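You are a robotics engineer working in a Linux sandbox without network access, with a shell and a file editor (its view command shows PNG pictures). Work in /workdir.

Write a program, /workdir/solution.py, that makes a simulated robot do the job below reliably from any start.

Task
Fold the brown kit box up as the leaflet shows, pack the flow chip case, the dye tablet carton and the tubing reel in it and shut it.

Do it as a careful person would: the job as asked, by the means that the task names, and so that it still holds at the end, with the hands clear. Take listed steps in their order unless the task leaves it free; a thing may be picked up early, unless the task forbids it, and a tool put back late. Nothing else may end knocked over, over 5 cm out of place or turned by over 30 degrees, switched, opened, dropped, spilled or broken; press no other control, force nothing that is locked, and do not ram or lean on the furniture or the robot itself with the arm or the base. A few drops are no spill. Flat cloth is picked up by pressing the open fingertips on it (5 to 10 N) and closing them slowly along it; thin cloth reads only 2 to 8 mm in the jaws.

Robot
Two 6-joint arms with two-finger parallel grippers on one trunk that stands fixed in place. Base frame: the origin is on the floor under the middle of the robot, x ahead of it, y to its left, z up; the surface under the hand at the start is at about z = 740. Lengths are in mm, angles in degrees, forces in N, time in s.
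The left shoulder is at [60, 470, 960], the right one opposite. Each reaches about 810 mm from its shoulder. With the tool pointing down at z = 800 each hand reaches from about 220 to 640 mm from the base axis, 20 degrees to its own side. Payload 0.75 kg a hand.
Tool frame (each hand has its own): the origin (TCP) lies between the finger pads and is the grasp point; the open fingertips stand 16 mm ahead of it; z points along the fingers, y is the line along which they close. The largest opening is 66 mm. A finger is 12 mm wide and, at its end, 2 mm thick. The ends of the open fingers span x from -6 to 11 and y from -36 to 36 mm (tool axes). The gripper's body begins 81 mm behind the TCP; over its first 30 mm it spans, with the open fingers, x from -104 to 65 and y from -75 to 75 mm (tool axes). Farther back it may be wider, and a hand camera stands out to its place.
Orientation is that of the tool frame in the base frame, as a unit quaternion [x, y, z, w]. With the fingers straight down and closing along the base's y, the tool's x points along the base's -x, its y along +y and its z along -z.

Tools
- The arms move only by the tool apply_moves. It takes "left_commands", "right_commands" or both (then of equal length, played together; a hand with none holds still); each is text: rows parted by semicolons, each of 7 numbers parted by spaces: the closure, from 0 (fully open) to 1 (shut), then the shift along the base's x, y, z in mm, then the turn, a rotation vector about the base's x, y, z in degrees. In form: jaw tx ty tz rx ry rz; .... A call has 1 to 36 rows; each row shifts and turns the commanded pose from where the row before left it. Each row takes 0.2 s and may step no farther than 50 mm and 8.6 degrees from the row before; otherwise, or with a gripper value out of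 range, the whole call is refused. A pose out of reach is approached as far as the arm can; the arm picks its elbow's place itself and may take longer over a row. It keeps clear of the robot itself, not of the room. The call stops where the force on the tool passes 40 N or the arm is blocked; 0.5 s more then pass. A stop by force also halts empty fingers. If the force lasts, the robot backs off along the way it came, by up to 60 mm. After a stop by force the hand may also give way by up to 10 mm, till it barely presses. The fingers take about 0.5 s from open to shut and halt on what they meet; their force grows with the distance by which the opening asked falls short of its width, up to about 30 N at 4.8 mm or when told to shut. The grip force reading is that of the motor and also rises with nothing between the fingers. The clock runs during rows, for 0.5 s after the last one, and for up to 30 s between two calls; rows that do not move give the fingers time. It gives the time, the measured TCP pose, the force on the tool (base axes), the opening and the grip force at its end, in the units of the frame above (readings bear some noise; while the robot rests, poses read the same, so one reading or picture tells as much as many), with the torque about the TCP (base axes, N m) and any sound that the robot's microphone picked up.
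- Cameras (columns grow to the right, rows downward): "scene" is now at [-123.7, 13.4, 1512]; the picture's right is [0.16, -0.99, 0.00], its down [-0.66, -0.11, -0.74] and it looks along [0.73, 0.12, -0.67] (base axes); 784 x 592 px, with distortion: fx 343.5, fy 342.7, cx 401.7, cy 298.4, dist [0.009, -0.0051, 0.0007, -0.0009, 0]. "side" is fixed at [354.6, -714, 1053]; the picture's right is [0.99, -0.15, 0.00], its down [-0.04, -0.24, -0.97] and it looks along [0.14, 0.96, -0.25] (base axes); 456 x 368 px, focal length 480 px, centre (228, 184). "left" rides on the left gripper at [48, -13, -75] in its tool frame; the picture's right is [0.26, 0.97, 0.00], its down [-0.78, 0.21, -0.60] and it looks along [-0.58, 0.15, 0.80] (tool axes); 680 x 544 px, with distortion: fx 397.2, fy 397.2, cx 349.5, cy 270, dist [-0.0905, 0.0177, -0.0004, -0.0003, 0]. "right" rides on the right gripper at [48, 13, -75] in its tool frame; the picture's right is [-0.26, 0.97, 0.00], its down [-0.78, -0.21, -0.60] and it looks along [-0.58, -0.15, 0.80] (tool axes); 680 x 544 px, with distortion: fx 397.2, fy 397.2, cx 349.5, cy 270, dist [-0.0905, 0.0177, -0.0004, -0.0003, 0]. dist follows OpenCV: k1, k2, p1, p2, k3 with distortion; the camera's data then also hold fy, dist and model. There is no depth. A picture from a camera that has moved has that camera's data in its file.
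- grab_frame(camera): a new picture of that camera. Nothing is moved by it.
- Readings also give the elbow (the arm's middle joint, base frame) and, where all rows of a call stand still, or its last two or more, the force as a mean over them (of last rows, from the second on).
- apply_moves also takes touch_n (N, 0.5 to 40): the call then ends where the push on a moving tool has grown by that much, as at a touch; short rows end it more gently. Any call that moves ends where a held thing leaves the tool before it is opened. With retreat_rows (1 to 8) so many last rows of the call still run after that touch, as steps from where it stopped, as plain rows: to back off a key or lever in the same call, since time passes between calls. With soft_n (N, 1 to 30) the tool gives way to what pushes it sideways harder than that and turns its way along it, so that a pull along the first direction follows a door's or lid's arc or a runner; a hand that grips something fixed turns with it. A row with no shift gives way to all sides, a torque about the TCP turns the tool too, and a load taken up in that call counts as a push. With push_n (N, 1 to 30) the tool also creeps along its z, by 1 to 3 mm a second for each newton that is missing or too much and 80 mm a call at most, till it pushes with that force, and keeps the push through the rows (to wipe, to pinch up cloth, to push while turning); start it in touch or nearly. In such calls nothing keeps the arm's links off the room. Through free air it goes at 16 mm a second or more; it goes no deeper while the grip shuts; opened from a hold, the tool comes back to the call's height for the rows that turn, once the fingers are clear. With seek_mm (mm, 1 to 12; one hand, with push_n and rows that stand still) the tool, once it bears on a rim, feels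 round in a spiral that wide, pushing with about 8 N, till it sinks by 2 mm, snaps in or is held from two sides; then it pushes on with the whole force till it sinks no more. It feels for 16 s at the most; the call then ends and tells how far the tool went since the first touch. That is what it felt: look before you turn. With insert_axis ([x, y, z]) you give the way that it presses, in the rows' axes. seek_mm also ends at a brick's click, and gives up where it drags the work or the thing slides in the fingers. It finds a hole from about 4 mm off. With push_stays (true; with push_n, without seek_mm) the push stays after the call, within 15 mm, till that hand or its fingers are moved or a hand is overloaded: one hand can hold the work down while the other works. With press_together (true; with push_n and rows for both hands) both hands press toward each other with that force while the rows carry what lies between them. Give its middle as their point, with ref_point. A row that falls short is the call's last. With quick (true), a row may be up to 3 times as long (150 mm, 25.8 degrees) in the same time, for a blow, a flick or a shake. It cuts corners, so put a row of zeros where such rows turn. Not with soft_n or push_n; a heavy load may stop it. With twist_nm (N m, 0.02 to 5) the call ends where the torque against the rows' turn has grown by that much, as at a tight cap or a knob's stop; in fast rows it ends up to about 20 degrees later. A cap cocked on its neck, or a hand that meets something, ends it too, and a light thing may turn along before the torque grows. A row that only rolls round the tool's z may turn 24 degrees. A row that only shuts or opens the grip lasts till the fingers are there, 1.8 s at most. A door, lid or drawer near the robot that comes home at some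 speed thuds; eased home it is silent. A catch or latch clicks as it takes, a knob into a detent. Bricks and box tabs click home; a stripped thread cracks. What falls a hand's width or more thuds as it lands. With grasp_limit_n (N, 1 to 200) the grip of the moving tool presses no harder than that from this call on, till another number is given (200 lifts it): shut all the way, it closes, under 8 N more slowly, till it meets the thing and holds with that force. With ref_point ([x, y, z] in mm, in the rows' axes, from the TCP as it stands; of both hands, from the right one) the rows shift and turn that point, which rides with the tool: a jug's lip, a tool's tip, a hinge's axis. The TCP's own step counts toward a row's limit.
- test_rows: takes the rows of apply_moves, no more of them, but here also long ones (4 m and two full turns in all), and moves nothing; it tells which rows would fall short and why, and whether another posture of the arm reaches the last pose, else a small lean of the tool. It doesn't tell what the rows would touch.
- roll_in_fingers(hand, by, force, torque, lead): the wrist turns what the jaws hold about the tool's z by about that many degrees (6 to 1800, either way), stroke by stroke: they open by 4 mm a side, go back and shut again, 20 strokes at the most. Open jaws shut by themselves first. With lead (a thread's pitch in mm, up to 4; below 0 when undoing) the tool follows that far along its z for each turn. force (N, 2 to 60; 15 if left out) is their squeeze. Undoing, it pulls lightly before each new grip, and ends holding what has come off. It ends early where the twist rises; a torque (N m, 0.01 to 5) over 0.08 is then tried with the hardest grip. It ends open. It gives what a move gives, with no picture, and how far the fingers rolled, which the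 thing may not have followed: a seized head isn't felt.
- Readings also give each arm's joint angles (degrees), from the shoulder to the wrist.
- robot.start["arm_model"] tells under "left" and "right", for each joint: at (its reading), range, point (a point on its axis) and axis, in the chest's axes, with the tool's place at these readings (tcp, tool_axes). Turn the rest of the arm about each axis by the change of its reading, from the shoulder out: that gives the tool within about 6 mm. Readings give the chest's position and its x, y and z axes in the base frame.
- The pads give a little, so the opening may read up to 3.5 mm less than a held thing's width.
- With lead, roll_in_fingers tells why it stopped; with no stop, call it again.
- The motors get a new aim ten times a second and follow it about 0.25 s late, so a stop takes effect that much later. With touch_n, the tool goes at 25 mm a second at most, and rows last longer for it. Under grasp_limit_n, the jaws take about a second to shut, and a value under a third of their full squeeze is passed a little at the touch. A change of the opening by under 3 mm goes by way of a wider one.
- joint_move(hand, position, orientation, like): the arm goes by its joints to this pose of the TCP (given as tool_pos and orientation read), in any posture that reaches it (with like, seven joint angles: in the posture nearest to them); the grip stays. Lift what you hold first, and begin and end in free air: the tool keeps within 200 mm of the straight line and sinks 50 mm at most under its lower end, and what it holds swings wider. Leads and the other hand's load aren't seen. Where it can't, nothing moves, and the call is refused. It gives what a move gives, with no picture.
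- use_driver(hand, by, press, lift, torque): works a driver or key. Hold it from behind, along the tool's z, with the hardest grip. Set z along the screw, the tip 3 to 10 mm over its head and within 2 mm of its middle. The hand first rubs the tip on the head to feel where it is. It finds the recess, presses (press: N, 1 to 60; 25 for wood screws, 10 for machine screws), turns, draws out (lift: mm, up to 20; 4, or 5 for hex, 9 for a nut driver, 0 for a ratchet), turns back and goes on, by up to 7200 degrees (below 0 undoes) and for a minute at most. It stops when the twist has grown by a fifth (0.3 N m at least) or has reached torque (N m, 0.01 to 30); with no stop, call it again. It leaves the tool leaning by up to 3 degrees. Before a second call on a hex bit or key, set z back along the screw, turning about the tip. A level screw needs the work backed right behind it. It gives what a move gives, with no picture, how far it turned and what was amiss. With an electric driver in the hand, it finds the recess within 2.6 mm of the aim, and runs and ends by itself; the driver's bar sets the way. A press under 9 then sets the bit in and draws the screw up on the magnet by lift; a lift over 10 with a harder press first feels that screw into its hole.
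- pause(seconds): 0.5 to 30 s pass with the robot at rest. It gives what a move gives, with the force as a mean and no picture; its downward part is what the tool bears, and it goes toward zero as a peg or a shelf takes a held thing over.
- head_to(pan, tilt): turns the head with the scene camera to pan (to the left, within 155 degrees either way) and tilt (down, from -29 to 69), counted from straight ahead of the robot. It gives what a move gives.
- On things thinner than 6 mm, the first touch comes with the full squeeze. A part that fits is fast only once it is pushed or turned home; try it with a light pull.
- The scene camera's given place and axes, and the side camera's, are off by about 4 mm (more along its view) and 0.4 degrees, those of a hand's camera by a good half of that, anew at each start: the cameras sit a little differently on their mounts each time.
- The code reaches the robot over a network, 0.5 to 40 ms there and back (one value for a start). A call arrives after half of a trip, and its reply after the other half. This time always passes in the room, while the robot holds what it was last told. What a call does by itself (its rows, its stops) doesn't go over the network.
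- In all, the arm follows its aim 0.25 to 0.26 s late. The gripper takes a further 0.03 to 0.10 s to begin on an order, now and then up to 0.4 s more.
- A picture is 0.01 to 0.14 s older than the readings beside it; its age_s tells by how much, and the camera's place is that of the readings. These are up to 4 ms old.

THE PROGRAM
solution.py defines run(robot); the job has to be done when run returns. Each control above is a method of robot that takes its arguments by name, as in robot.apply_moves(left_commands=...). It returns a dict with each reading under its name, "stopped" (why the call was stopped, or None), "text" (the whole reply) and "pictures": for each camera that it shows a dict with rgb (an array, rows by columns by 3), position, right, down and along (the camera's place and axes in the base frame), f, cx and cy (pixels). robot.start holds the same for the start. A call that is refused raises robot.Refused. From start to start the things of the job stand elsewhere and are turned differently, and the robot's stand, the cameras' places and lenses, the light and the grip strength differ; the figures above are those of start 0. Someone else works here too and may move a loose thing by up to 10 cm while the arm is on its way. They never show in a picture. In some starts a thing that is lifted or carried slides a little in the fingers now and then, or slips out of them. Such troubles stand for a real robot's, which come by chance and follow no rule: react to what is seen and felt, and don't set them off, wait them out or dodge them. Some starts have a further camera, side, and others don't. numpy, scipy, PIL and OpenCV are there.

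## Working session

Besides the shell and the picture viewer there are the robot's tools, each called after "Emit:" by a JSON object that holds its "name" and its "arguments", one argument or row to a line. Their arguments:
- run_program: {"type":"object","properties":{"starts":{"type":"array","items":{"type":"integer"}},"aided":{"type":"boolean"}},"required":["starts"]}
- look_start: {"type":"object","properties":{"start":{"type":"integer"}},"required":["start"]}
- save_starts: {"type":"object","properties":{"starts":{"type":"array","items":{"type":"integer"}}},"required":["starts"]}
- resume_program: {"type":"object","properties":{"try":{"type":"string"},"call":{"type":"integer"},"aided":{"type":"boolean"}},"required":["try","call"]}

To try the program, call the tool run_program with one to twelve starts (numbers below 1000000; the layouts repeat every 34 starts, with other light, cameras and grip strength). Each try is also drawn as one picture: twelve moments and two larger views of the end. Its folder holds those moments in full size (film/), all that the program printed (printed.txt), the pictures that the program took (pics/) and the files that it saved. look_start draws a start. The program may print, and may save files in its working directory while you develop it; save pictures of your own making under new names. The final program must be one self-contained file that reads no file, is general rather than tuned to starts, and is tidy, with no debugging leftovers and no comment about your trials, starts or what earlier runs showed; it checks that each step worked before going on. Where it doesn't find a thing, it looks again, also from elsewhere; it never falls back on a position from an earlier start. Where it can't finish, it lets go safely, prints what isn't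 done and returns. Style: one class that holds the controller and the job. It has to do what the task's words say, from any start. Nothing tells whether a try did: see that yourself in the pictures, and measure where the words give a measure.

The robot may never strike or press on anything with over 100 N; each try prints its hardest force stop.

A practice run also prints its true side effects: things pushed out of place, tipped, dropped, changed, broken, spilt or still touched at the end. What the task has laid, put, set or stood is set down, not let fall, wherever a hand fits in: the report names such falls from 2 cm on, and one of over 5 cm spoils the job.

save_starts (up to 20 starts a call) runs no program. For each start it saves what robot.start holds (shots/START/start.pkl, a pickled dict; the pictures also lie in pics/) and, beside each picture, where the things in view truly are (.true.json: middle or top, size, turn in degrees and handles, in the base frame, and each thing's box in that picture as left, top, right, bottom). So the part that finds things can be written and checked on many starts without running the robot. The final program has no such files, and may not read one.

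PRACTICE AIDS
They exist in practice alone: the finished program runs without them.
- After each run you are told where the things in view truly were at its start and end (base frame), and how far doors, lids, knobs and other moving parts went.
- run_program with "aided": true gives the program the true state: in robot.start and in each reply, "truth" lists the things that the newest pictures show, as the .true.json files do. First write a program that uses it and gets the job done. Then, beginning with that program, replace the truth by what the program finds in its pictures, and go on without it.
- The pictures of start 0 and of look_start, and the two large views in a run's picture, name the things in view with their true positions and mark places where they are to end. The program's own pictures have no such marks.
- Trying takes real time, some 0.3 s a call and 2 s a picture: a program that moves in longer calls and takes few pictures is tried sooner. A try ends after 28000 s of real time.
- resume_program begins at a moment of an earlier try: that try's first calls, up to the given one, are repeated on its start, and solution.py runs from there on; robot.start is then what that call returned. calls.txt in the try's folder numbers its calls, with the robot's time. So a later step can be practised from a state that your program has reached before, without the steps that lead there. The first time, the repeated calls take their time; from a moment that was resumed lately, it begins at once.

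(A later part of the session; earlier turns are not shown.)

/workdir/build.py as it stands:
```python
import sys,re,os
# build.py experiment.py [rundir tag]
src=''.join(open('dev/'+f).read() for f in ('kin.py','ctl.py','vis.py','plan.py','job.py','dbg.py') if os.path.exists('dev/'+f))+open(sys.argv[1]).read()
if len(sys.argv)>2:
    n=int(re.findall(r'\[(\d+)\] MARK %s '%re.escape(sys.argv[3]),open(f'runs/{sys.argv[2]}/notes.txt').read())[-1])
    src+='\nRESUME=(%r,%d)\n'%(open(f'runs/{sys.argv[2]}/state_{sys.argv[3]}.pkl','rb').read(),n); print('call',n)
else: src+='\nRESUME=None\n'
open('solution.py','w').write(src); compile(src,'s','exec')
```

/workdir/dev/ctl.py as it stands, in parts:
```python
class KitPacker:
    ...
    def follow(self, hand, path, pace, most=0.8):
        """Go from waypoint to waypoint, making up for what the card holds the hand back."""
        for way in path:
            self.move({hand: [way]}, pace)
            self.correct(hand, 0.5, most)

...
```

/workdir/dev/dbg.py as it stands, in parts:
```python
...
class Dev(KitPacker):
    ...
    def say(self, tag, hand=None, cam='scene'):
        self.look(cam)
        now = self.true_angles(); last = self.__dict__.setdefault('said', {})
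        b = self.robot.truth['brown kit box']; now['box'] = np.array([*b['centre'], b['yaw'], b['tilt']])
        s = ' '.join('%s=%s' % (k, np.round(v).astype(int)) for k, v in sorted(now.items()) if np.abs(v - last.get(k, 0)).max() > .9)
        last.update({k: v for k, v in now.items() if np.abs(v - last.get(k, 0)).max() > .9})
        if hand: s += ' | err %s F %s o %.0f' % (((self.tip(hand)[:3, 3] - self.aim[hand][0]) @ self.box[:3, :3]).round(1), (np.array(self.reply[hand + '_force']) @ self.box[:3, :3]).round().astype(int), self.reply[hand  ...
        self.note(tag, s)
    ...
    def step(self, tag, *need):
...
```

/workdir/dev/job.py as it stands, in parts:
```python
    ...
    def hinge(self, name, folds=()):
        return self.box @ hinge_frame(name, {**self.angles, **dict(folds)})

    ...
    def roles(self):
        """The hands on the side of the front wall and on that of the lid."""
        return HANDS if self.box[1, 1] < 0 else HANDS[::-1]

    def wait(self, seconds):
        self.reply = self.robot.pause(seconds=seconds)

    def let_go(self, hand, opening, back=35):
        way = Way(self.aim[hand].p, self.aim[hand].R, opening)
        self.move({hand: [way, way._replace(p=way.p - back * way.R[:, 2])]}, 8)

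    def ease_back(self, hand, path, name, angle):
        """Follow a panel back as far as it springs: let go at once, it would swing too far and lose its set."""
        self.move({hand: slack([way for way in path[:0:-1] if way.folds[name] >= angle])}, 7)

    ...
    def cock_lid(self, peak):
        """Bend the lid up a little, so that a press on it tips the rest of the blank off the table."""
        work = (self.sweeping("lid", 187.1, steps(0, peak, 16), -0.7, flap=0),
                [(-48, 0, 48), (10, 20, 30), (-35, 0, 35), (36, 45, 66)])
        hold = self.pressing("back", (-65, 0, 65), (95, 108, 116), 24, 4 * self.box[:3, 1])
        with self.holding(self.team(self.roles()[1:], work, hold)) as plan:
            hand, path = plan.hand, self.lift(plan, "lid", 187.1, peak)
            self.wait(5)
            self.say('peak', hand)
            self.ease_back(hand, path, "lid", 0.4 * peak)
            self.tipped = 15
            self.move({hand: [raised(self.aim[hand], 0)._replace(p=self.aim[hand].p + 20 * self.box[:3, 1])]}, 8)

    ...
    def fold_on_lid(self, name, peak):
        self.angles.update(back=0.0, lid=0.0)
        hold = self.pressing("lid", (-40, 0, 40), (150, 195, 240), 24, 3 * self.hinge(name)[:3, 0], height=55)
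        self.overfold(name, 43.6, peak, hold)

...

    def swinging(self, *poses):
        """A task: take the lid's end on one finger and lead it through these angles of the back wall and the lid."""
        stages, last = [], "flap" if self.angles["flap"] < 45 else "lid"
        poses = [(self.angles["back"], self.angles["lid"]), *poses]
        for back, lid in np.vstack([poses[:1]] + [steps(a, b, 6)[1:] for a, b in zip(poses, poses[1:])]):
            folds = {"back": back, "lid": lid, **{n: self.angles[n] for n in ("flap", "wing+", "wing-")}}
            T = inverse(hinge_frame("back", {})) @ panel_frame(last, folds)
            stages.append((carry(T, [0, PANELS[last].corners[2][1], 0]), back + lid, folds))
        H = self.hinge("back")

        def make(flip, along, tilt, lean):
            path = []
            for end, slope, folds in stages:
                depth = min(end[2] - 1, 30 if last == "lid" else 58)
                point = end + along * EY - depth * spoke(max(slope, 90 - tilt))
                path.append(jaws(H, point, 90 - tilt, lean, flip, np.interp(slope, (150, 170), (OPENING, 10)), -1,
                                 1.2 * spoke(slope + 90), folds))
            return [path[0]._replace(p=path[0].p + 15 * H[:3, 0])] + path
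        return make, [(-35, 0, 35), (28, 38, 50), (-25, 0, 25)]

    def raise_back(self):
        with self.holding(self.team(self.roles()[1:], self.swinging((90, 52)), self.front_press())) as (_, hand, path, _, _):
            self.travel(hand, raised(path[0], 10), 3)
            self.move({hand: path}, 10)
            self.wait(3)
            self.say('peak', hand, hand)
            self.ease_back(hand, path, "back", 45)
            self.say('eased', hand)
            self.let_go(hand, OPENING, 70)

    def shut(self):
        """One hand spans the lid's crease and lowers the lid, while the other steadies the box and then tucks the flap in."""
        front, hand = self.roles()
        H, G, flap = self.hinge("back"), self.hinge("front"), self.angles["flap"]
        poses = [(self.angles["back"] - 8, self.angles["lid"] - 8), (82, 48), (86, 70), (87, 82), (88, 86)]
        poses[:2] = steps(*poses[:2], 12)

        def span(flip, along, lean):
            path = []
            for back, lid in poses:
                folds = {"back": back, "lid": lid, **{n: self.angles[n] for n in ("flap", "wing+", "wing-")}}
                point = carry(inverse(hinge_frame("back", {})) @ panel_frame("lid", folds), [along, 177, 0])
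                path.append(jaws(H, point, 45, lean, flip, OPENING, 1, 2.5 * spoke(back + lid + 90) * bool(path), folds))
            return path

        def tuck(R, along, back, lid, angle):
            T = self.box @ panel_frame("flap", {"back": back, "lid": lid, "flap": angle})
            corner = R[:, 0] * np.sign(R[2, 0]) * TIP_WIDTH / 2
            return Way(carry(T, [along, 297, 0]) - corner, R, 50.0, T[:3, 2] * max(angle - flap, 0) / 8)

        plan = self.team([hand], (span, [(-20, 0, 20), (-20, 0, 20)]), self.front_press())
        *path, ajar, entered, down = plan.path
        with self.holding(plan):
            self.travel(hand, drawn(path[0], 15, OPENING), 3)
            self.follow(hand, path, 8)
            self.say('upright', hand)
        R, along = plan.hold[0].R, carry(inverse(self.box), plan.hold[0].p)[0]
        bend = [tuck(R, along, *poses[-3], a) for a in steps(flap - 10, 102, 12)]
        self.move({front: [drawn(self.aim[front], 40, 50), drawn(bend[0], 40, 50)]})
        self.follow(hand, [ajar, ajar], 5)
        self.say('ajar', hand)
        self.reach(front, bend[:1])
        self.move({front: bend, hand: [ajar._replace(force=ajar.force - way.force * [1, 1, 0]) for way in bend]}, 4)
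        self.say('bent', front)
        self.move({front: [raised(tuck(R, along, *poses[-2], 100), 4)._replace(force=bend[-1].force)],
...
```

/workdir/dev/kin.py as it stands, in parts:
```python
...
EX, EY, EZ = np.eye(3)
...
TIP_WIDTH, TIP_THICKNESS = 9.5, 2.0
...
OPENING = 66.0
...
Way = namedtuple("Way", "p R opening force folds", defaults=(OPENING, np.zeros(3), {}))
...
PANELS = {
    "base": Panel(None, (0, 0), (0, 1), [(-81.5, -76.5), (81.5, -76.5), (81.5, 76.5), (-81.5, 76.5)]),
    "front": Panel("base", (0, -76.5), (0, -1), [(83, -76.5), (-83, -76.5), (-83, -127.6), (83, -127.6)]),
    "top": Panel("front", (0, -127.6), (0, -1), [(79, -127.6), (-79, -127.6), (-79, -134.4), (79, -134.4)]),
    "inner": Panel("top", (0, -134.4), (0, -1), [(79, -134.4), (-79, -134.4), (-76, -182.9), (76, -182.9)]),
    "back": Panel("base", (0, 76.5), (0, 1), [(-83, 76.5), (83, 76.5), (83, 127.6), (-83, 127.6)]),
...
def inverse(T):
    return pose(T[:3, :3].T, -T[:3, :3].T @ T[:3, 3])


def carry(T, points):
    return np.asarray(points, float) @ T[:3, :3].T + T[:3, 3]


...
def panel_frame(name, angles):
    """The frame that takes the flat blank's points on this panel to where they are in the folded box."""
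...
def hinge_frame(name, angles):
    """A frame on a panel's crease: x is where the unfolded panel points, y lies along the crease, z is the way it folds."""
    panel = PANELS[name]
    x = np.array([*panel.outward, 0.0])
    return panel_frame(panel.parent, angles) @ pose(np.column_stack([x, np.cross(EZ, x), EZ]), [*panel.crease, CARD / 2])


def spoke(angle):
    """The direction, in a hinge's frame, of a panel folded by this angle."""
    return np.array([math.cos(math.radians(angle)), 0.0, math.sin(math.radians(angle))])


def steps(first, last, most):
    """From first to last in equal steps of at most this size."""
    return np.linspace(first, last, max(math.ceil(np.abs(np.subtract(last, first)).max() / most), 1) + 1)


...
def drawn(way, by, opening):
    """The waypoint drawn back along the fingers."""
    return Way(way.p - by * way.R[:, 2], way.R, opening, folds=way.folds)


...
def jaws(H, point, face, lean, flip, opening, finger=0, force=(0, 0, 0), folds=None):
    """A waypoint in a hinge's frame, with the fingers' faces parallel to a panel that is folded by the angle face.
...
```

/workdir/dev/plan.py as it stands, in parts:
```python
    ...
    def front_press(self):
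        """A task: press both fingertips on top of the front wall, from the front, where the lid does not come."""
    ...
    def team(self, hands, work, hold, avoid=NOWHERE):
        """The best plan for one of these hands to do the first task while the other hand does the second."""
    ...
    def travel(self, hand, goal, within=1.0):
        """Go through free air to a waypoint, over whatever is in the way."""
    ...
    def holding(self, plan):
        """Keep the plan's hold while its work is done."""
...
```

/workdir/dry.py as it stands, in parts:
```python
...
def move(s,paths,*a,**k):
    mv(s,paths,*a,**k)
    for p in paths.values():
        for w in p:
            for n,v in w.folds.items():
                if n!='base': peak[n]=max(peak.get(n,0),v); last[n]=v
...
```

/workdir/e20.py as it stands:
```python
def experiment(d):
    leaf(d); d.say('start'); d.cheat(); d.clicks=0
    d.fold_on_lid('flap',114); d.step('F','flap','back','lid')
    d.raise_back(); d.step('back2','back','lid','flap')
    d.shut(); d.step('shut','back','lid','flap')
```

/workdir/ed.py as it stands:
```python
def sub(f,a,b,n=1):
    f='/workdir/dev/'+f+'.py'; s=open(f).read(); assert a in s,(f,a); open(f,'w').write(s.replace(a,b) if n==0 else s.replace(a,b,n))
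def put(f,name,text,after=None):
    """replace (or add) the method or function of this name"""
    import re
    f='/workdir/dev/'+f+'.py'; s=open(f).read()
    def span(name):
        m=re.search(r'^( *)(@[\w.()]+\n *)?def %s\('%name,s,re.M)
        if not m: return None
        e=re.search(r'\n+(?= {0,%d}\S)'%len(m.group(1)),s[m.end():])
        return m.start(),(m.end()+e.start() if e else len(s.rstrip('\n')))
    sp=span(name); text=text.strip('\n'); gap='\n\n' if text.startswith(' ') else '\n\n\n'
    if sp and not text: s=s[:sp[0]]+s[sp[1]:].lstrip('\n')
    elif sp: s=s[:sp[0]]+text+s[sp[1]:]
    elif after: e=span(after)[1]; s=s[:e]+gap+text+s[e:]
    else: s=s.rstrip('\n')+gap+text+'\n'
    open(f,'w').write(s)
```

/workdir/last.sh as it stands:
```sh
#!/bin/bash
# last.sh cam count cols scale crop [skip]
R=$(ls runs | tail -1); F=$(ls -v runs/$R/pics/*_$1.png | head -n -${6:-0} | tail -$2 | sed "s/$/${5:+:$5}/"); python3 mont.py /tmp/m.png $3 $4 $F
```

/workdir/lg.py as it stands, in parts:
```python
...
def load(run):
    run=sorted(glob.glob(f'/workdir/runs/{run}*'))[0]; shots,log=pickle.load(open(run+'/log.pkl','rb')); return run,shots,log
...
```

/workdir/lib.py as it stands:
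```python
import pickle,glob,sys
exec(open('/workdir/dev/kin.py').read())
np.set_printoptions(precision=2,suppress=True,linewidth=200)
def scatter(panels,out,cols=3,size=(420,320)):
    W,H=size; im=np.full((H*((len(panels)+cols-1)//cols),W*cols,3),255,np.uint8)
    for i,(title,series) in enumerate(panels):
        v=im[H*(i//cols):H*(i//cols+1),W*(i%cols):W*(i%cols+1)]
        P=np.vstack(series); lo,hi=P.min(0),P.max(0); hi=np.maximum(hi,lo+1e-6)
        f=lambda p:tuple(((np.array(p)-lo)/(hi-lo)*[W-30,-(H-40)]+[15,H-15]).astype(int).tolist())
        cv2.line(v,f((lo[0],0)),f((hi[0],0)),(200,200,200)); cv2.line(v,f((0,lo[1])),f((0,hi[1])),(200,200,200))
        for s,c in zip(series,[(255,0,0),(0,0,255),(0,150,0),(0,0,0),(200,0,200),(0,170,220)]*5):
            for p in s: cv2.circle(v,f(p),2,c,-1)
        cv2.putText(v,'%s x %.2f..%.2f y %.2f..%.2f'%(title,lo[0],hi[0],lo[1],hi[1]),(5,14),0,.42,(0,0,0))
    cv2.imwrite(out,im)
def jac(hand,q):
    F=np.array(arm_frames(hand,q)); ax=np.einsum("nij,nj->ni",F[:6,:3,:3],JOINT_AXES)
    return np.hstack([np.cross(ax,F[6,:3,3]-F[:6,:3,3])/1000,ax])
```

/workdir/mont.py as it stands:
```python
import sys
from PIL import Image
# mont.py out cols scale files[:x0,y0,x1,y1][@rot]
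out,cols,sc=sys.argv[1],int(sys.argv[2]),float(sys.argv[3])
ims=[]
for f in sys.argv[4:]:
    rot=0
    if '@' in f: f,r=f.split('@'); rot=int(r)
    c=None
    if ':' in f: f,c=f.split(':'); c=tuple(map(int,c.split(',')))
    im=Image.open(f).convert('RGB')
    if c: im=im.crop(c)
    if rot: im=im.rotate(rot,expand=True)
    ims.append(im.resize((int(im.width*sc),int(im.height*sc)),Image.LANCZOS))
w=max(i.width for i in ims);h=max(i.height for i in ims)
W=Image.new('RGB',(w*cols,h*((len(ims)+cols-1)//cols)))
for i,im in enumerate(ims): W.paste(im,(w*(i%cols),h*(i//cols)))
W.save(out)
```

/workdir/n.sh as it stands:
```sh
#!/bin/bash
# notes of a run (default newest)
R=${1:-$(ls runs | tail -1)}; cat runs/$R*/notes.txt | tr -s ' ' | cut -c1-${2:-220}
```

View /tmp/m.png

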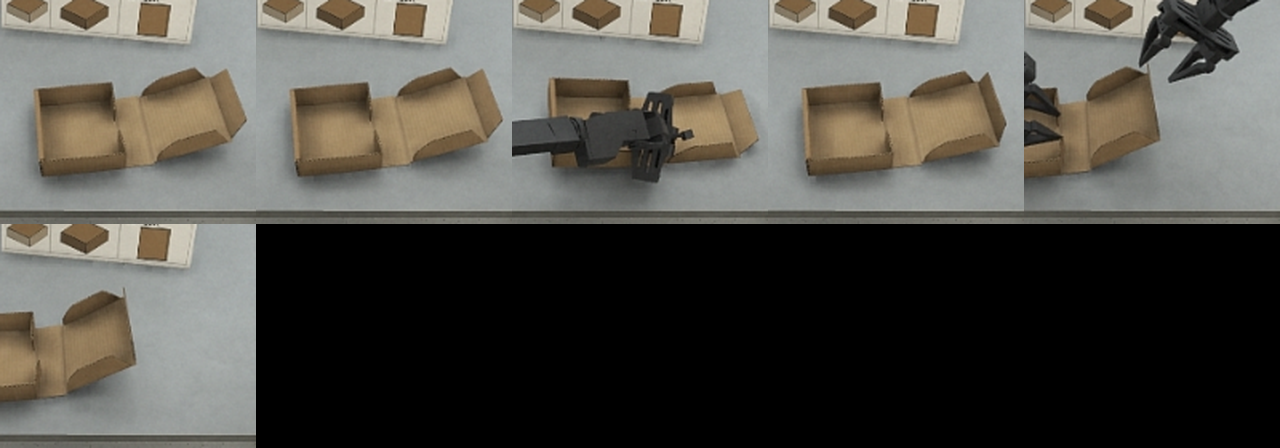

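```bash
cd /workdir && sed -n '/^ *6[3-5][0-9]/p' runs/043_start2/calls.txt | cut -c1-150 | tail -22 | head -16; python3 - <<'EOF'
import pickle,numpy as np
s,l=pickle.load(open('/workdir/runs/043_start2/log.pkl','rb'))
for i,(k,kw,r) in enumerate(l):
    if 29<=i<=40 and k!='grab_frame': print(i+563,k,[a[0] for a in kw if 'comm' in a],r['left_tool_pos'],r['left_force'],r['right_tool_pos'],r['right_force'],r['stopped'])
EOF
```

```text
592 apply_moves ['l'] [383.6, 92.1, 809.8] [0.6, 0.2, 1.5] [372.3, -420.0, 1017.3] [1.2, 0.5, -0.2] None
593 apply_moves ['l'] [382.0, 92.1, 800.4] [-0.5, 1.9, 12.9] [372.3, -420.0, 1017.3] [0.6, -0.4, -0.4] None
594 apply_moves ['r'] [383.0, 92.5, 800.4] [-1.7, 1.8, 12.4] [436.9, -236.1, 795.5] [-2.2, -6.4, 1.9] None
595 apply_moves ['r'] [383.2, 92.6, 800.4] [-1.0, 1.4, 13.5] [437.1, -235.1, 793.7] [-1.6, -8.2, 1.9] None
596 apply_moves ['r'] [383.3, 92.7, 800.4] [-0.4, 2.1, 13.8] [438.3, -234.5, 795.5] [-0.1, -7.1, -0.4] None
597 apply_moves ['r'] [383.4, 92.7, 800.5] [-0.7, 2.4, 13.8] [439.1, -233.6, 796.4] [2.9, -7.8, -0.7] None
598 apply_moves ['r'] [380.3, 96.9, 789.2] [0.0, 0.6, 4.4] [402.2, -19.7, 927.0] [-2.2, -3.6, -0.5] None
599 apply_moves ['r'] [380.2, 98.1, 788.2] [1.5, -0.1, 2.2] [393.1, 53.4, 893.5] [-3.2, -4.0, 1.3] None
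600 pause [] [380.0, 98.3, 787.9] [0.6, 0.6, 2.4] [393.0, 54.0, 893.6] [-2.0, -4.0, 0.0] None
602 apply_moves ['r'] [379.7, 98.4, 787.4] [0.9, -0.2, 1.0] [411.0, -80.8, 922.6] [3.5, 2.6, 1.5] None
```

```bash
cd /workdir && python3 -c "
from ed import *
sub('job','''return [path[0]._replace(p=path[0].p + 15 * H[:3, 0])] + path''','''beside = drawn(path[0]._replace(p=path[0].p + 12 * H[:3, 0]), 0, OPENING)
            return [drawn(beside, 40, OPENING), beside] + path''')"; python3 - <<'EOF'
s=open('/workdir/e20.py').read().replace("    d.fold_on_lid('flap',114); d.step('F','flap','back','lid')\n",""); open('/workdir/e21.py','w').write(s)
EOF
python3 build.py e21.py 043_start2 F
```

```text
call 591
```

Emit:
{"name": "resume_program", "arguments": {
  "try": "043_start2",
  "call": 591,
  "aided": true
}}

```text
start 2: the program ran to its end; ended at 1564 s after 54 calls; force stops 0; side effects: none; picture: runs/044_start2/film.png
truly, at the start (base frame, mm): brown kit box middle [409.0, 7.0, 741.0], turned -174.0 degrees; flow chip case middle [539.0, 295.0, 749.0], turned 75.0 degrees; brown kit box inside top [409.0, 6.0, 743.0], turned -174.0 degrees; dye tablet carton middle [351.0, 259.0, 749.0], turned 76.0 degrees; tubing reel middle [324.0, -370.0, 749.0], turned -8.0 degrees; brown kit box right back ear middle [312.0, -105.0, 741.0], turned to 0.0 degrees (shut 90.0, open 0.0); brown kit box right lid wing middle [333.0, -204.0, 741.0], turned to 0.0 degrees (shut 90.0, open 0.0); brown kit box back wall middle [419.0, -95.0, 741.0], turned to -0.0 degrees (shut 90.0, open 0.0); brown kit box lid middle [429.0, -191.0, 741.0], turned to 0.0 degrees (shut 90.0, open 0.0); brown kit box right side middle [302.0, -4.0, 741.0], turned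 to -0.0 degrees (shut 90.0, open 0.0); brown kit box inner wall middle [393.0, 166.0, 741.0], turned to -0.0 degrees (shut 90.0, open 0.0); brown kit box lid flap middle [438.0, -283.0, 741.0], turned to 0.0 degrees (shut 90.0, open 0.0); brown kit box wall top middle [395.0, 138.0, 741.0], turned to -0.0 degrees (shut 90.0, open 0.0); brown kit box left back ear middle [525.0, -83.0, 741.0], turned to 0.0 degrees (shut 90.0, open 0.0); brown kit box left lid wing middle [525.0, -185.0, 741.0], turned to 0.0 degrees (shut 90.0, open 0.0); brown kit box front wall middle [398.0, 109.0, 741.0], turned to -0.0 degrees (shut 90.0, open 0.0)
truly, at the end (base frame, mm): brown kit box middle [414.0, 23.0, 741.0], turned -173.0 degrees; flow chip case middle [539.0, 295.0, 749.0], turned 75.0 degrees; brown kit box inside top [414.0, 22.0, 743.0], turned -173.0 degrees; dye tablet carton middle [351.0, 259.0, 749.0], turned 76.0 degrees; tubing reel middle [324.0, -370.0, 749.0], turned -8.0 degrees; brown kit box lid flap middle [426.0, -82.0, 943.0], turned to -6.3 degrees (shut 90.0, open 0.0); brown kit box lid middle [427.0, -84.0, 850.0], turned to 45.7 degrees (shut 90.0, open 0.0); brown kit box right lid wing middle [349.0, -73.0, 853.0], turned to 93.6 degrees (shut 90.0, open 0.0); brown kit box wall top middle [406.0, 97.0, 793.0], turned to 82.9 degrees (shut 90.0, open 0.0); brown kit box front wall middle [405.0, 100.0, 767.0], turned to 89.5 degrees (shut 90.0, open 0.0); brown kit box inner wall middle [406.0, 93.0, 768.0], turned to 96.2 degrees (shut 90.0, open 0.0); brown kit box left lid wing middle [500.0, -56.0, 853.0], turned to 93.6 degrees (shut 90.0, open 0.0); brown kit box back wall middle [425.0, -70.0, 760.0], turned to 47.0 degrees (shut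 90.0, open 0.0); brown kit box right back ear middle [370.0, -55.0, 768.0], turned to 89.9 degrees (shut 90.0, open 0.0)
truly, parts that move: brown kit box right back ear turns from 90 (shut) to 0 (open) degrees: 0 at the start, 0 to 164.2 on the way, 89.9 at the end; brown kit box right lid wing turns from 90 (shut) to 0 (open) degrees: 0 at the start, 0 to 105.1 on the way, 93.6 at the end; brown kit box back wall turns from 90 (shut) to 0 (open) degrees: -0 at the start, -0 to 86.9 on the way, 47 at the end; brown kit box lid turns from 90 (shut) to 0 (open) degrees: 0 at the start, 0 to 85.3 on the way, 45.7 at the end; brown kit box right side turns from 90 (shut) to 0 (open) degrees: -0 at the start, -0 to 88.9 on the way, 88.9 at the end; brown kit box inner wall turns from 90 (shut) to 0 (open) degrees: -0 at the start, -0 to 97 on the way, 96.2 at the end; brown kit box lid flap turns from 90 (shut) to 0 (open) degrees: 0 at the start, -50.2 to 117.1 on the way, -6.3 at the end; brown kit box wall top turns from 90 (shut) to 0 (open) degrees: -0 at the start, -0 to 82.9 on the way, 82.9 at the end
```

```bash
cd /workdir && ./n.sh;  ./last.sh scene 10 5 1.6 350,210,510,350
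```

```text
[592] start 
[592] plan 0.12 right [ 1. 0. 39. 2.]
[599] peak bear+=164 bear-=164 box=[ 409 14 742 -174 0] lid=70 wing+=105 wing-=105 | err [-1.1 -0.3 0.8] F [3 3 1] o 66
[601] eased back=45 bear-=98 box=[ 409 14 741 -174 0] lid=40 wing+=95 wing-=95 | err [-0.3 0.5 1.2] F [-4 -2 -1] o 66
[608] => back2 back=36 bear+=98 box=[ 409 14 741 -173 0] lid=32
[608] MARK back2 t 1479.40
[608] why own 0.7 | hold [ 7. -71. 58.]
[608] plan 2.14 right [1. 0. 0.]
[618] upright back=81 box=[ 410 13 742 -174 0] lid=54 | err [-1. 0.8 -2.1] F [3 2 1] o 65
[623] ajar back=77 bear+=99 bear-=99 box=[ 411 41 741 -173 0] lid=57 | err [-5.8 -1.6 9.7] F [ 0 3 11] o 66
[629] bent back=80 bear+=100 bear-=100 box=[ 410 42 741 -173 0] | err [ 5.4 3.6 -0.7] F [ 1 -3 1] o 50
[631] entered back=85 bear+=98 bear-=98 box=[ 411 42 741 -173 0] flap=79 lid=61 | err [ 3.1 0. -2.9] F [ 0 -2 -1] o 50
[633] down bear+=89 bear-=89 box=[ 411 42 741 -174 0] flap=35 lid=68 | err [ 1.4 -1.3 -5.6] F [-1 0 -4] o 50
[635] pressed back=87 box=[ 427 16 741 -171 0] flap=-50 lid=85 wing+=94 wing-=94 | err [-12.6 -12.1 -1.8] F [ 0 -10 11] o 50
[638] held back=73 box=[ 416 11 741 -173 0] flap=-6 inner=96 lid=56 | err [-2. -4.5 -3.9] F [ 0 -2 5] o 50
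[640] off back=72 box=[ 416 12 741 -173 0] | err [ 0.6 -0.4 -1.1] F [-1 1 -2] o 50
[645] => shut back=47 box=[ 414 23 741 -173 0] lid=46
[645] MARK shut t 1563.60
```

View /tmp/m.png

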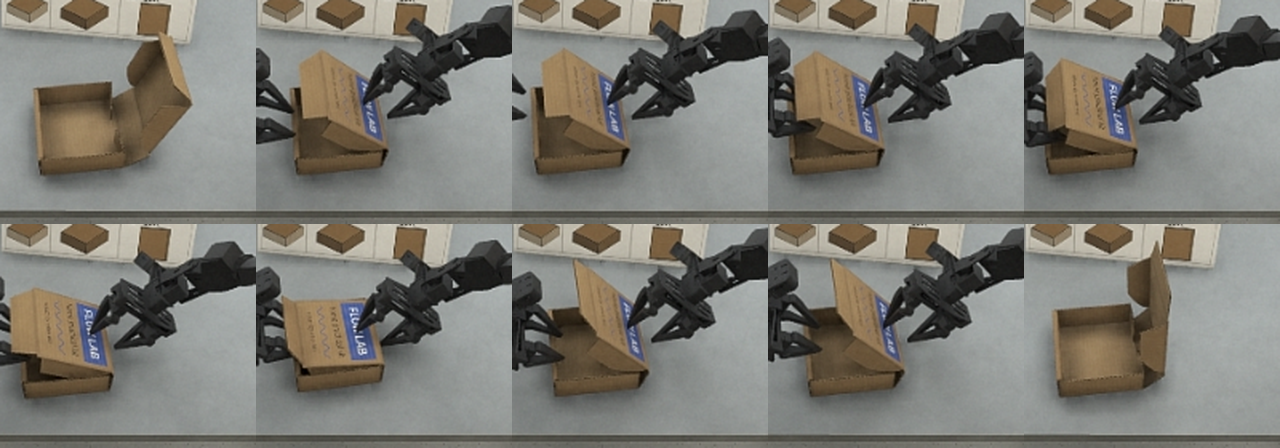

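```bash
cd /workdir && cat > p.py <<'EOF'
from ed import *
sub('job','self.swinging((90, 52))','self.swinging((66, 44))')
sub('job','self.ease_back(hand, path, "back", 45)','self.ease_back(hand, path, "back", 35)')
sub('job','(82, 48), (86, 70), (87, 82), (88, 86)]','(91, 35), (91, 47), (90, 59), (89, 67), (89, 79), (89, 85)]')
sub('job','''            self.say('upright', hand)
''','''            self.wait(5)
            self.say('upright', hand)
''')
EOF
python3 p.py; python3 build.py e21.py 043_start2 F
```

```text
call 591
```

Emit:
{"name": "resume_program", "arguments": {
  "try": "043_start2",
  "call": 591,
  "aided": true
}}

```text
start 2: the program ran to its end; ended at 1473 s after 18 calls; force stops 0; side effects: none; picture: runs/045_start2/film.png
truly, at the start (base frame, mm): brown kit box middle [409.0, 7.0, 741.0], turned -174.0 degrees; flow chip case middle [539.0, 295.0, 749.0], turned 75.0 degrees; brown kit box inside top [409.0, 6.0, 743.0], turned -174.0 degrees; dye tablet carton middle [351.0, 259.0, 749.0], turned 76.0 degrees; tubing reel middle [324.0, -370.0, 749.0], turned -8.0 degrees; brown kit box right back ear middle [312.0, -105.0, 741.0], turned to 0.0 degrees (shut 90.0, open 0.0); brown kit box right lid wing middle [333.0, -204.0, 741.0], turned to 0.0 degrees (shut 90.0, open 0.0); brown kit box back wall middle [419.0, -95.0, 741.0], turned to -0.0 degrees (shut 90.0, open 0.0); brown kit box lid middle [429.0, -191.0, 741.0], turned to 0.0 degrees (shut 90.0, open 0.0); brown kit box right side middle [302.0, -4.0, 741.0], turned to -0.0 degrees (shut 90.0, open 0.0); brown kit box inner wall middle [393.0, 166.0, 741.0], turned to -0.0 degrees (shut 90.0, open 0.0); brown kit box lid flap middle [438.0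, -283.0, 741.0], turned to 0.0 degrees (shut 90.0, open 0.0); brown kit box wall top middle [395.0, 138.0, 741.0], turned to -0.0 degrees (shut 90.0, open 0.0); brown kit box left back ear middle [525.0, -83.0, 741.0], turned to 0.0 degrees (shut 90.0, open 0.0); brown kit box left lid wing middle [525.0, -185.0, 741.0], turned to 0.0 degrees (shut 90.0, open 0.0); brown kit box front wall middle [398.0, 109.0, 741.0], turned to -0.0 degrees (shut 90.0, open 0.0)
truly, at the end (base frame, mm): brown kit box middle [407.0, 14.0, 741.0], turned -174.0 degrees; flow chip case middle [539.0, 295.0, 749.0], turned 75.0 degrees; brown kit box inside top [407.0, 12.0, 743.0], turned -174.0 degrees; dye tablet carton middle [351.0, 259.0, 749.0], turned 76.0 degrees; tubing reel middle [324.0, -370.0, 749.0], turned -8.0 degrees; brown kit box lid flap middle [432.0, -214.0, 867.0], turned to 68.3 degrees (shut 90.0, open 0.0); brown kit box right lid wing middle [351.0, -164.0, 818.0], turned to 95.2 degrees (shut 90.0, open 0.0); brown kit box lid middle [427.0, -166.0, 801.0], turned to 24.0 degrees (shut 90.0, open 0.0); brown kit box left lid wing middle [501.0, -148.0, 818.0], turned to 95.2 degrees (shut 90.0, open 0.0); brown kit box wall top middle [399.0, 87.0, 793.0], turned to 82.2 degrees (shut 90.0, open 0.0); brown kit box front wall middle [399.0, 90.0, 767.0], turned to 89.5 degrees (shut 90.0, open 0.0); brown kit box inner wall middle [400.0, 83.0, 768.0], turned to 96.9 degrees (shut 90.0, open 0.0); brown kit box back wall middle [418.0, -87.0, 748.0], turned to 15.8 degrees (shut 90.0, open 0.0); brown kit box right back ear middle [362.0, -64.0, 768.0], turned to 92.3 degrees (shut 90.0, open 0.0)
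truly, parts that move: brown kit box right back ear turns from 90 (shut) to 0 (open) degrees: 0 at the start, 0 to 92.3 on the way, 92.3 at the end; brown kit box right lid wing turns from 90 (shut) to 0 (open) degrees: 0 at the start, 0 to 95.2 on the way, 95.2 at the end; brown kit box back wall turns from 90 (shut) to 0 (open) degrees: -0 at the start, -0 to 29.5 on the way, 15.8 at the end; brown kit box lid turns from 90 (shut) to 0 (open) degrees: 0 at the start, 0 to 65.3 on the way, 24 at the end; brown kit box right side turns from 90 (shut) to 0 (open) degrees: -0 at the start, -0 to 88.8 on the way, 88.8 at the end; brown kit box inner wall turns from 90 (shut) to 0 (open) degrees: -0 at the start, -0 to 97 on the way, 96.9 at the end; brown kit box lid flap turns from 90 (shut) to 0 (open) degrees: 0 at the start, 0 to 68.4 on the way, 68.3 at the end; brown kit box wall top turns from 90 (shut) to 0 (open) degrees: -0 at the start, -0 to 82.2 on the way, 82.2 at the end
EXCEPTION
```

```bash
cd /workdir && ./n.sh;  ./last.sh scene 10 5 1.6 350,210,510,350
```

```text
[592] start 
[592] plan 0.00 right [ 1. 1. 39. 1.]
[600] peak box=[ 408 13 743 -174 1] lid=65 | err [ 3. -0.2 -3.1] F [3 4 0] o 66
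[602] eased back=29 box=[ 408 14 742 -174 0] lid=41 | err [ 0.2 -1.2 -1.8] F [-3 -2 1] o 66
[609] => back2 back=16 box=[ 407 14 741 -174 0] lid=24
[609] MARK back2 t 1472.80
[609] why table 0.2 own 3.2 | hold [ 13. -71. 58.]
[609] plan 4.94 right [1. 0. 0.]
[609] EXC RuntimeError('the hands do not get at the box') [('holding', 782), ('__enter__', 141), ('shut', 1057)]
```

View /tmp/m.png

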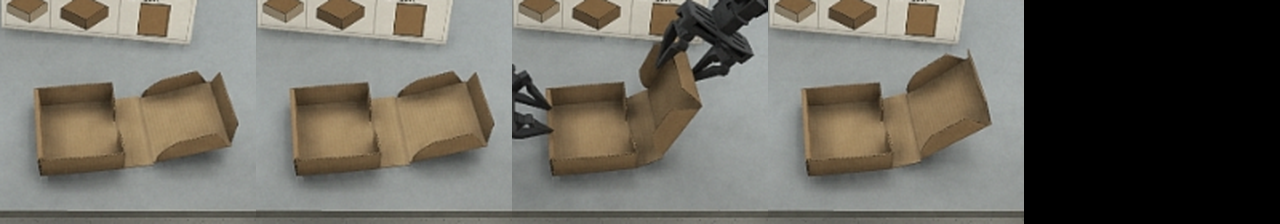

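```bash
cd /workdir && cat > p.py <<'EOF'
from ed import *
put('job','swinging','''
    def swinging(self, *poses):
        """A task: lift the lid on the back of one finger, slide in towards its crease and lead the back wall and the lid
        through these angles, the other finger then being behind the back wall."""
        H, stages = self.hinge("back"), []
        now = np.array([self.angles["back"], self.angles["lid"]])
        poses = [now, now + max(75 - now.sum(), 1) / 2, *poses]
        for back, lid in np.vstack([now] + [steps(a, b, 12 if min(a) > 34 else 7)[1:] for a, b in zip(poses, poses[1:])]):
            folds = {"back": back, "lid": lid, **{n: self.angles[n] for n in ("flap", "wing+", "wing-")}}
            end = carry(inverse(hinge_frame("back", {})) @ panel_frame("lid", folds), [*PANELS["flap"].crease, 0])
            slope = back + lid
            face = np.interp(slope, (14, 40, 75, 126), (40, 32, 32, 45))
            depth = min(end[2] - 8, np.interp(slope, (10, 45, 75), (25, 50, 93)))
            stages.append((end - depth * spoke(max(slope, face + 22)) - TIP_THICKNESS * spoke(face + 90), face,
                           np.interp(slope, (75, 120), (0, OPENING)), 130 / (143 - depth) * spoke(slope + 90), folds))

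        def make(flip, along, lean):
            path = [jaws(H, point + along * EY, face, lean, flip, opening, 1, force, folds)
                    for point, face, opening, force, folds in stages]
            return [Way(path[0].p + 35 * H[:3, 0], *path[0][1:3], folds=path[0].folds)] + path
        return make, [(-25, 0, 25), (-25, 0, 25)]
''')
put('job','raise_back','''
    def raise_back(self):
        with self.holding(self.team(self.roles()[1:], self.swinging((91, 35)), self.front_press())) as (_, hand, path, _, _):
            self.travel(hand, path[0], 3)
            self.move({hand: path[:6]}, 8)
            self.say('mid', hand)
            self.move({hand: path[6:]}, 8)
            self.wait(3)
            self.say('peak', hand)
            self.ease_back(hand, path, "back", 38)
            self.let_go(hand, 0, 110)
''')
import re
s=open('dev/job.py').read()
a=s.index('        H, G, flap = self.hinge("back")'); b=s.index('        def tuck(')
s=s[:a]+'''        flap, poses = self.angles["flap"], [(91, 35), (91, 47), (90, 59), (89, 67), (89, 79), (89, 85)]

'''+s[b:]
s=s.replace('(span, [(-20, 0, 20), (-20, 0, 20)])','self.swinging(*poses)').replace('''            self.travel(hand, drawn(path[0], 15, OPENING), 3)
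            self.follow(hand, path, 8)
''','''            self.travel(hand, path[0], 3)
            self.move({hand: path[:-3]}, 8)
            self.follow(hand, path[-3:], 8)
''')
open('dev/job.py','w').write(s)
EOF
python3 p.py; python3 build.py e21.py 043_start2 F;  python3 dry.py 045_start2
```

```text
call 591
[591] plan 0.00 right [1. 0. 0.]
[604] step back2 3.75
[604] why card 0.2 | hold  [ -0. -71.  58.]
[604] plan 1.71 right [ 1.  0. -1.]
[628] step shut 9.66
```

Emit:
{"name": "resume_program", "arguments": {
  "try": "043_start2",
  "call": 591,
  "aided": true
}}

```text
start 2: the program ran to its end; ended at 1561 s after 55 calls; force stops 0; side effects: none; picture: runs/046_start2/film.png
truly, at the start (base frame, mm): brown kit box middle [409.0, 7.0, 741.0], turned -174.0 degrees; flow chip case middle [539.0, 295.0, 749.0], turned 75.0 degrees; brown kit box inside top [409.0, 6.0, 743.0], turned -174.0 degrees; dye tablet carton middle [351.0, 259.0, 749.0], turned 76.0 degrees; tubing reel middle [324.0, -370.0, 749.0], turned -8.0 degrees; brown kit box right back ear middle [312.0, -105.0, 741.0], turned to 0.0 degrees (shut 90.0, open 0.0); brown kit box right lid wing middle [333.0, -204.0, 741.0], turned to 0.0 degrees (shut 90.0, open 0.0); brown kit box back wall middle [419.0, -95.0, 741.0], turned to -0.0 degrees (shut 90.0, open 0.0); brown kit box lid middle [429.0, -191.0, 741.0], turned to 0.0 degrees (shut 90.0, open 0.0); brown kit box right side middle [302.0, -4.0, 741.0], turned to -0.0 degrees (shut 90.0, open 0.0); brown kit box inner wall middle [393.0, 166.0, 741.0], turned to -0.0 degrees (shut 90.0, open 0.0); brown kit box lid flap middle [438.0, -283.0, 741.0], turned to 0.0 degrees (shut 90.0, open 0.0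); brown kit box wall top middle [395.0, 138.0, 741.0], turned to -0.0 degrees (shut 90.0, open 0.0); brown kit box left back ear middle [525.0, -83.0, 741.0], turned to 0.0 degrees (shut 90.0, open 0.0); brown kit box left lid wing middle [525.0, -185.0, 741.0], turned to 0.0 degrees (shut 90.0, open 0.0); brown kit box front wall middle [398.0, 109.0, 741.0], turned to -0.0 degrees (shut 90.0, open 0.0)
truly, at the end (base frame, mm): brown kit box middle [413.0, 53.0, 741.0], turned -174.0 degrees; flow chip case middle [539.0, 295.0, 749.0], turned 75.0 degrees; dye tablet carton middle [351.0, 259.0, 749.0], turned 76.0 degrees; tubing reel middle [324.0, -370.0, 749.0], turned -8.0 degrees; brown kit box wall top middle [405.0, 126.0, 793.0], turned to 82.6 degrees (shut 90.0, open 0.0); brown kit box front wall middle [405.0, 129.0, 767.0], turned to 89.5 degrees (shut 90.0, open 0.0); brown kit box inner wall middle [406.0, 122.0, 768.0], turned to 96.5 degrees (shut 90.0, open 0.0); brown kit box lid middle [414.0, 46.0, 790.0], turned to 94.0 degrees (shut 90.0, open 0.0)
truly, parts that move: brown kit box right back ear turns from 90 (shut) to 0 (open) degrees: 0 at the start, 0 to 94.1 on the way, 89.9 at the end; brown kit box right lid wing turns from 90 (shut) to 0 (open) degrees: 0 at the start, 0 to 95.2 on the way, 93.6 at the end; brown kit box back wall turns from 90 (shut) to 0 (open) degrees: -0 at the start, -0 to 90.6 on the way, 87.7 at the end; brown kit box lid turns from 90 (shut) to 0 (open) degrees: 0 at the start, 0 to 94 on the way, 94 at the end; brown kit box right side turns from 90 (shut) to 0 (open) degrees: -0 at the start, -0 to 89.7 on the way, 89.7 at the end; brown kit box inner wall turns from 90 (shut) to 0 (open) degrees: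 -0 at the start, -0 to 97 on the way, 96.5 at the end; brown kit box lid flap turns from 90 (shut) to 0 (open) degrees: 0 at the start, 0 to 132.6 on the way, 85.8 at the end; brown kit box wall top turns from 90 (shut) to 0 (open) degrees: -0 at the start, -0 to 82.6 on the way, 82.6 at the end
```

```bash
cd /workdir && ./n.sh;  ./last.sh scene 12 6 1.35 350,210,510,350
```

```text
[592] start 
[592] plan 0.26 right [1. 0. 0.]
[597] mid back=25 box=[ 408 14 742 -174 0] lid=41 | err [ 1.5 -0.9 1.3] F [2 1 1] o 0
[600] peak back=77 bear-=100 box=[ 410 17 741 -173 0] lid=56 | err [-1.6 -0.8 1.6] F [1 3 2] o 66
[608] => back2 back=36 box=[ 410 16 741 -173 0] inner=97 lid=24
[608] MARK back2 t 1475.00
[608] why | hold [-13. -71. 58.]
[608] plan 1.67 right [ 1. -2. 2.]
[617] upright back=87 bear-=93 lid=67 wing+=94 wing-=94 | err [ 0.4 -0.1 -1.2] F [2 3 2] o 64
[622] ajar back=90 box=[ 411 17 741 -173 0] flap=55 | err [-0.6 -0.5 -0.3] F [-1 0 2] o 64
[627] bent back=89 box=[ 410 17 741 -173 0] flap=102 lid=70 | err [ 0.9 -0.3 0.5] F [ 1 -5 1] o 50
[629] entered back=86 bear+=89 bear-=89 box=[ 409 39 741 -173 0] flap=133 lid=75 | err [-0.4 0.5 1.7] F [ 0 -3 1] o 50
[631] down box=[ 414 50 741 -174 0] flap=118 lid=78 | err [-1.8 -3.2 -1.5] F [-2 -1 -2] o 50
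[633] pressed back=90 bear+=92 bear-=92 box=[ 413 53 741 -174 0] flap=88 lid=93 side-=90 | err [ 2.7 -1.1 -2.1] F [ 1 -1 6] o 50
[636] held back=89 bear+=90 bear-=90 flap=86 lid=94 side+=90 | err [ 3. -0.6 -2.2] F [0 0 7] o 50
[638] off back=88 | err [1.5 1.2 1.4] F [-2 1 -2] o 50
[643] => shut 
[644] side {}
[645] left {}
[646] right {}
[646] MARK shut t 1561.00
```

View /tmp/m.png

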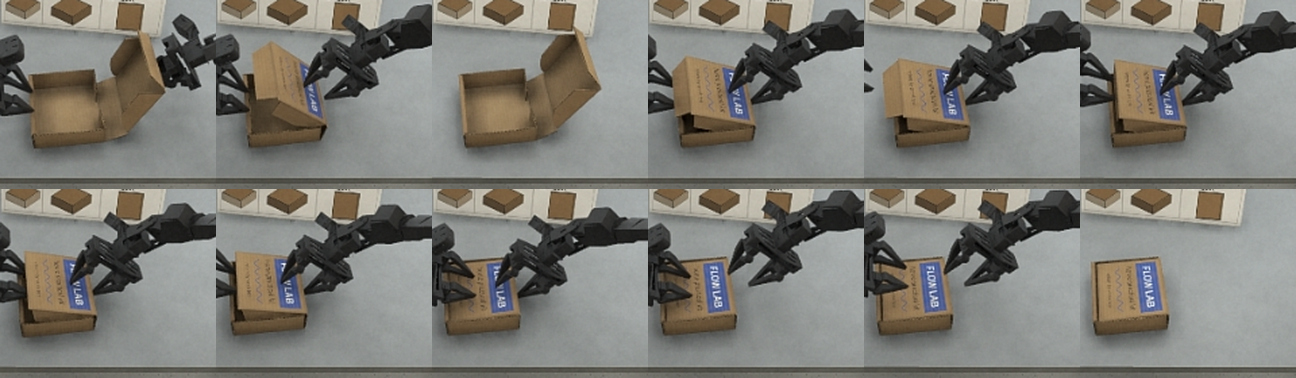

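```bash
cd /workdir; cat > pos.py <<'EOF'
import pickle,sys,re,os
R=sorted(os.listdir('runs'))[-1] if len(sys.argv)<4 else sys.argv[3]
s,l=pickle.load(open(f'runs/{R}/log.pkl','rb'))
m=re.search(r',(\d+)\)\n$',open(f'runs/{R}/solution.py').read()); n0=int(m.group(1)) if m else 0
f=lambda v:' '.join('%.0f'%x for x in v)
for i,(k,kw,r) in enumerate(l,n0+1):
    if int(sys.argv[1])<=i<=int(sys.argv[2]) and k!='grab_frame': print(i,k[:5],''.join(a[0] for a in kw if 'comm' in a),'L',f(r['left_tool_pos']),'F',f(r['left_force']),'o%.0f'%r['left_opening'],'| R',f(r['right_tool_pos']),'F',f(r['right_force']),'o%.0f'%r['right_opening'],(r['stopped'] or '')[:60])
EOF
python3 pos.py 615 633
```

```text
615 apply r L 397 97 800 F -2 1 11 o50 | R 416 -51 802 F -2 -2 3 o64 
616 pause  L 397 97 800 F -1 2 11 o50 | R 416 -50 801 F -2 -3 2 o64 
618 apply l L 397 100 819 F 2 2 -5 o50 | R 416 -48 803 F -4 -4 9 o65 
619 apply l L 397 137 857 F 1 -0 -2 o50 | R 416 -48 803 F -2 -1 2 o64 
620 apply r L 397 138 857 F 2 -2 -2 o50 | R 416 -48 797 F -2 -4 4 o64 
621 apply r L 397 138 857 F 1 -1 -2 o50 | R 417 -48 797 F 0 0 2 o64 
623 apply l L 398 106 834 F -3 1 1 o50 | R 417 -47 797 F 1 0 1 o64 
624 apply l L 399 105 833 F -2 2 1 o50 | R 417 -47 797 F 1 -1 2 o64 
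625 apply l L 397 104 834 F 2 -1 -2 o50 | R 417 -47 797 F 1 0 1 o64 
626 apply lr L 398 89 822 F -2 5 1 o50 | R 416 -48 796 F 2 -2 -0 o64 
628 apply lr L 398 93 799 F -0 3 1 o50 | R 415 -27 794 F -1 -4 5 o64 
630 apply lr L 397 117 810 F 2 1 -2 o50 | R 419 -16 791 F -4 -6 9 o65 
632 apply l L 398 72 796 F -1 1 6 o50 | R 415 -12 785 F -2 -1 1 o64 
```

```bash
cd /workdir; cat a5.py dev/util.py; python3 a5.py
```

```text
from lib import *
import json
names=set(); tiles=[]
for s in range(34):
    st=pickle.load(open(f'shots/{s}/start.pkl','rb')); cam=dict(st['pictures']['scene'])
    cam['T']=pose(np.column_stack([cam['right'],cam['down'],cam['along']]),cam['position']); cam['dist']=np.array(cam['dist'])
    X,Y=np.meshgrid(np.arange(850,150,-4.5),np.arange(620,-620,-4.5),indexing='ij')
    px=project(cam,np.stack([X,Y,0*X+742],-1)).astype(np.float32)
    im=cv2.remap(cam['rgb'],px[...,0],px[...,1],cv2.INTER_LINEAR)[...,::-1].copy()
    for x in (300,500): cv2.line(im,(0,int((850-x)/4.5)),(12,int((850-x)/4.5)),(0,0,255))
    cv2.putText(im,str(s),(2,14),0,.5,(255,0,0),2); tiles.append(im)
tiles+=[tiles[0]*0]
cv2.imwrite('/tmp/m.png',np.vstack([np.hstack(tiles[i:i+5]) for i in range(0,35,5)]))
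import numpy as np, cv2, json, glob, pickle
from scipy.spatial.transform import Rotation as Rot
def truth(s):
    T={}
    for f in glob.glob(f'/workdir/shots/{s}/pics/*.true.json'):
        for t in json.load(open(f))['things']: T[t['name']]=t
    return T
def start(s): return pickle.load(open(f'/workdir/shots/{s}/start.pkl','rb'))
def proj(p,X):
    R=np.array([p['right'],p['down'],p['along']]); Y=(np.asarray(X)-p['position'])@R.T
    x,y=Y[...,0]/Y[...,2],Y[...,1]/Y[...,2]; k1,k2,p1,p2,k3=p.get('dist',np.zeros(5)); r=x*x+y*y; g=1+k1*r+k2*r*r
    return np.stack([p['f']*(x*g+2*p1*x*y+p2*(r+2*x*x))+p['cx'],p.get('fy',p['f'])*(y*g+p1*(r+2*y*y)+2*p2*x*y)+p['cy']],-1)
def fk(m,q):
    T=np.eye(4)
    for i in range(7):
        a=np.array(m['axis'][i]); 
        if not a.any(): continue
        R=Rot.from_rotvec(a/np.linalg.norm(a)*np.radians(q[i]-m['at'][i])).as_matrix(); p=np.array(m['point'][i])
        A=np.eye(4); A[:3,:3]=R; A[:3,3]=p-R@p; T=T@A
    B=np.eye(4); B[:3,:3]=np.array(m['tool_axes']).T; B[:3,3]=m['tcp']
    return T@B
```

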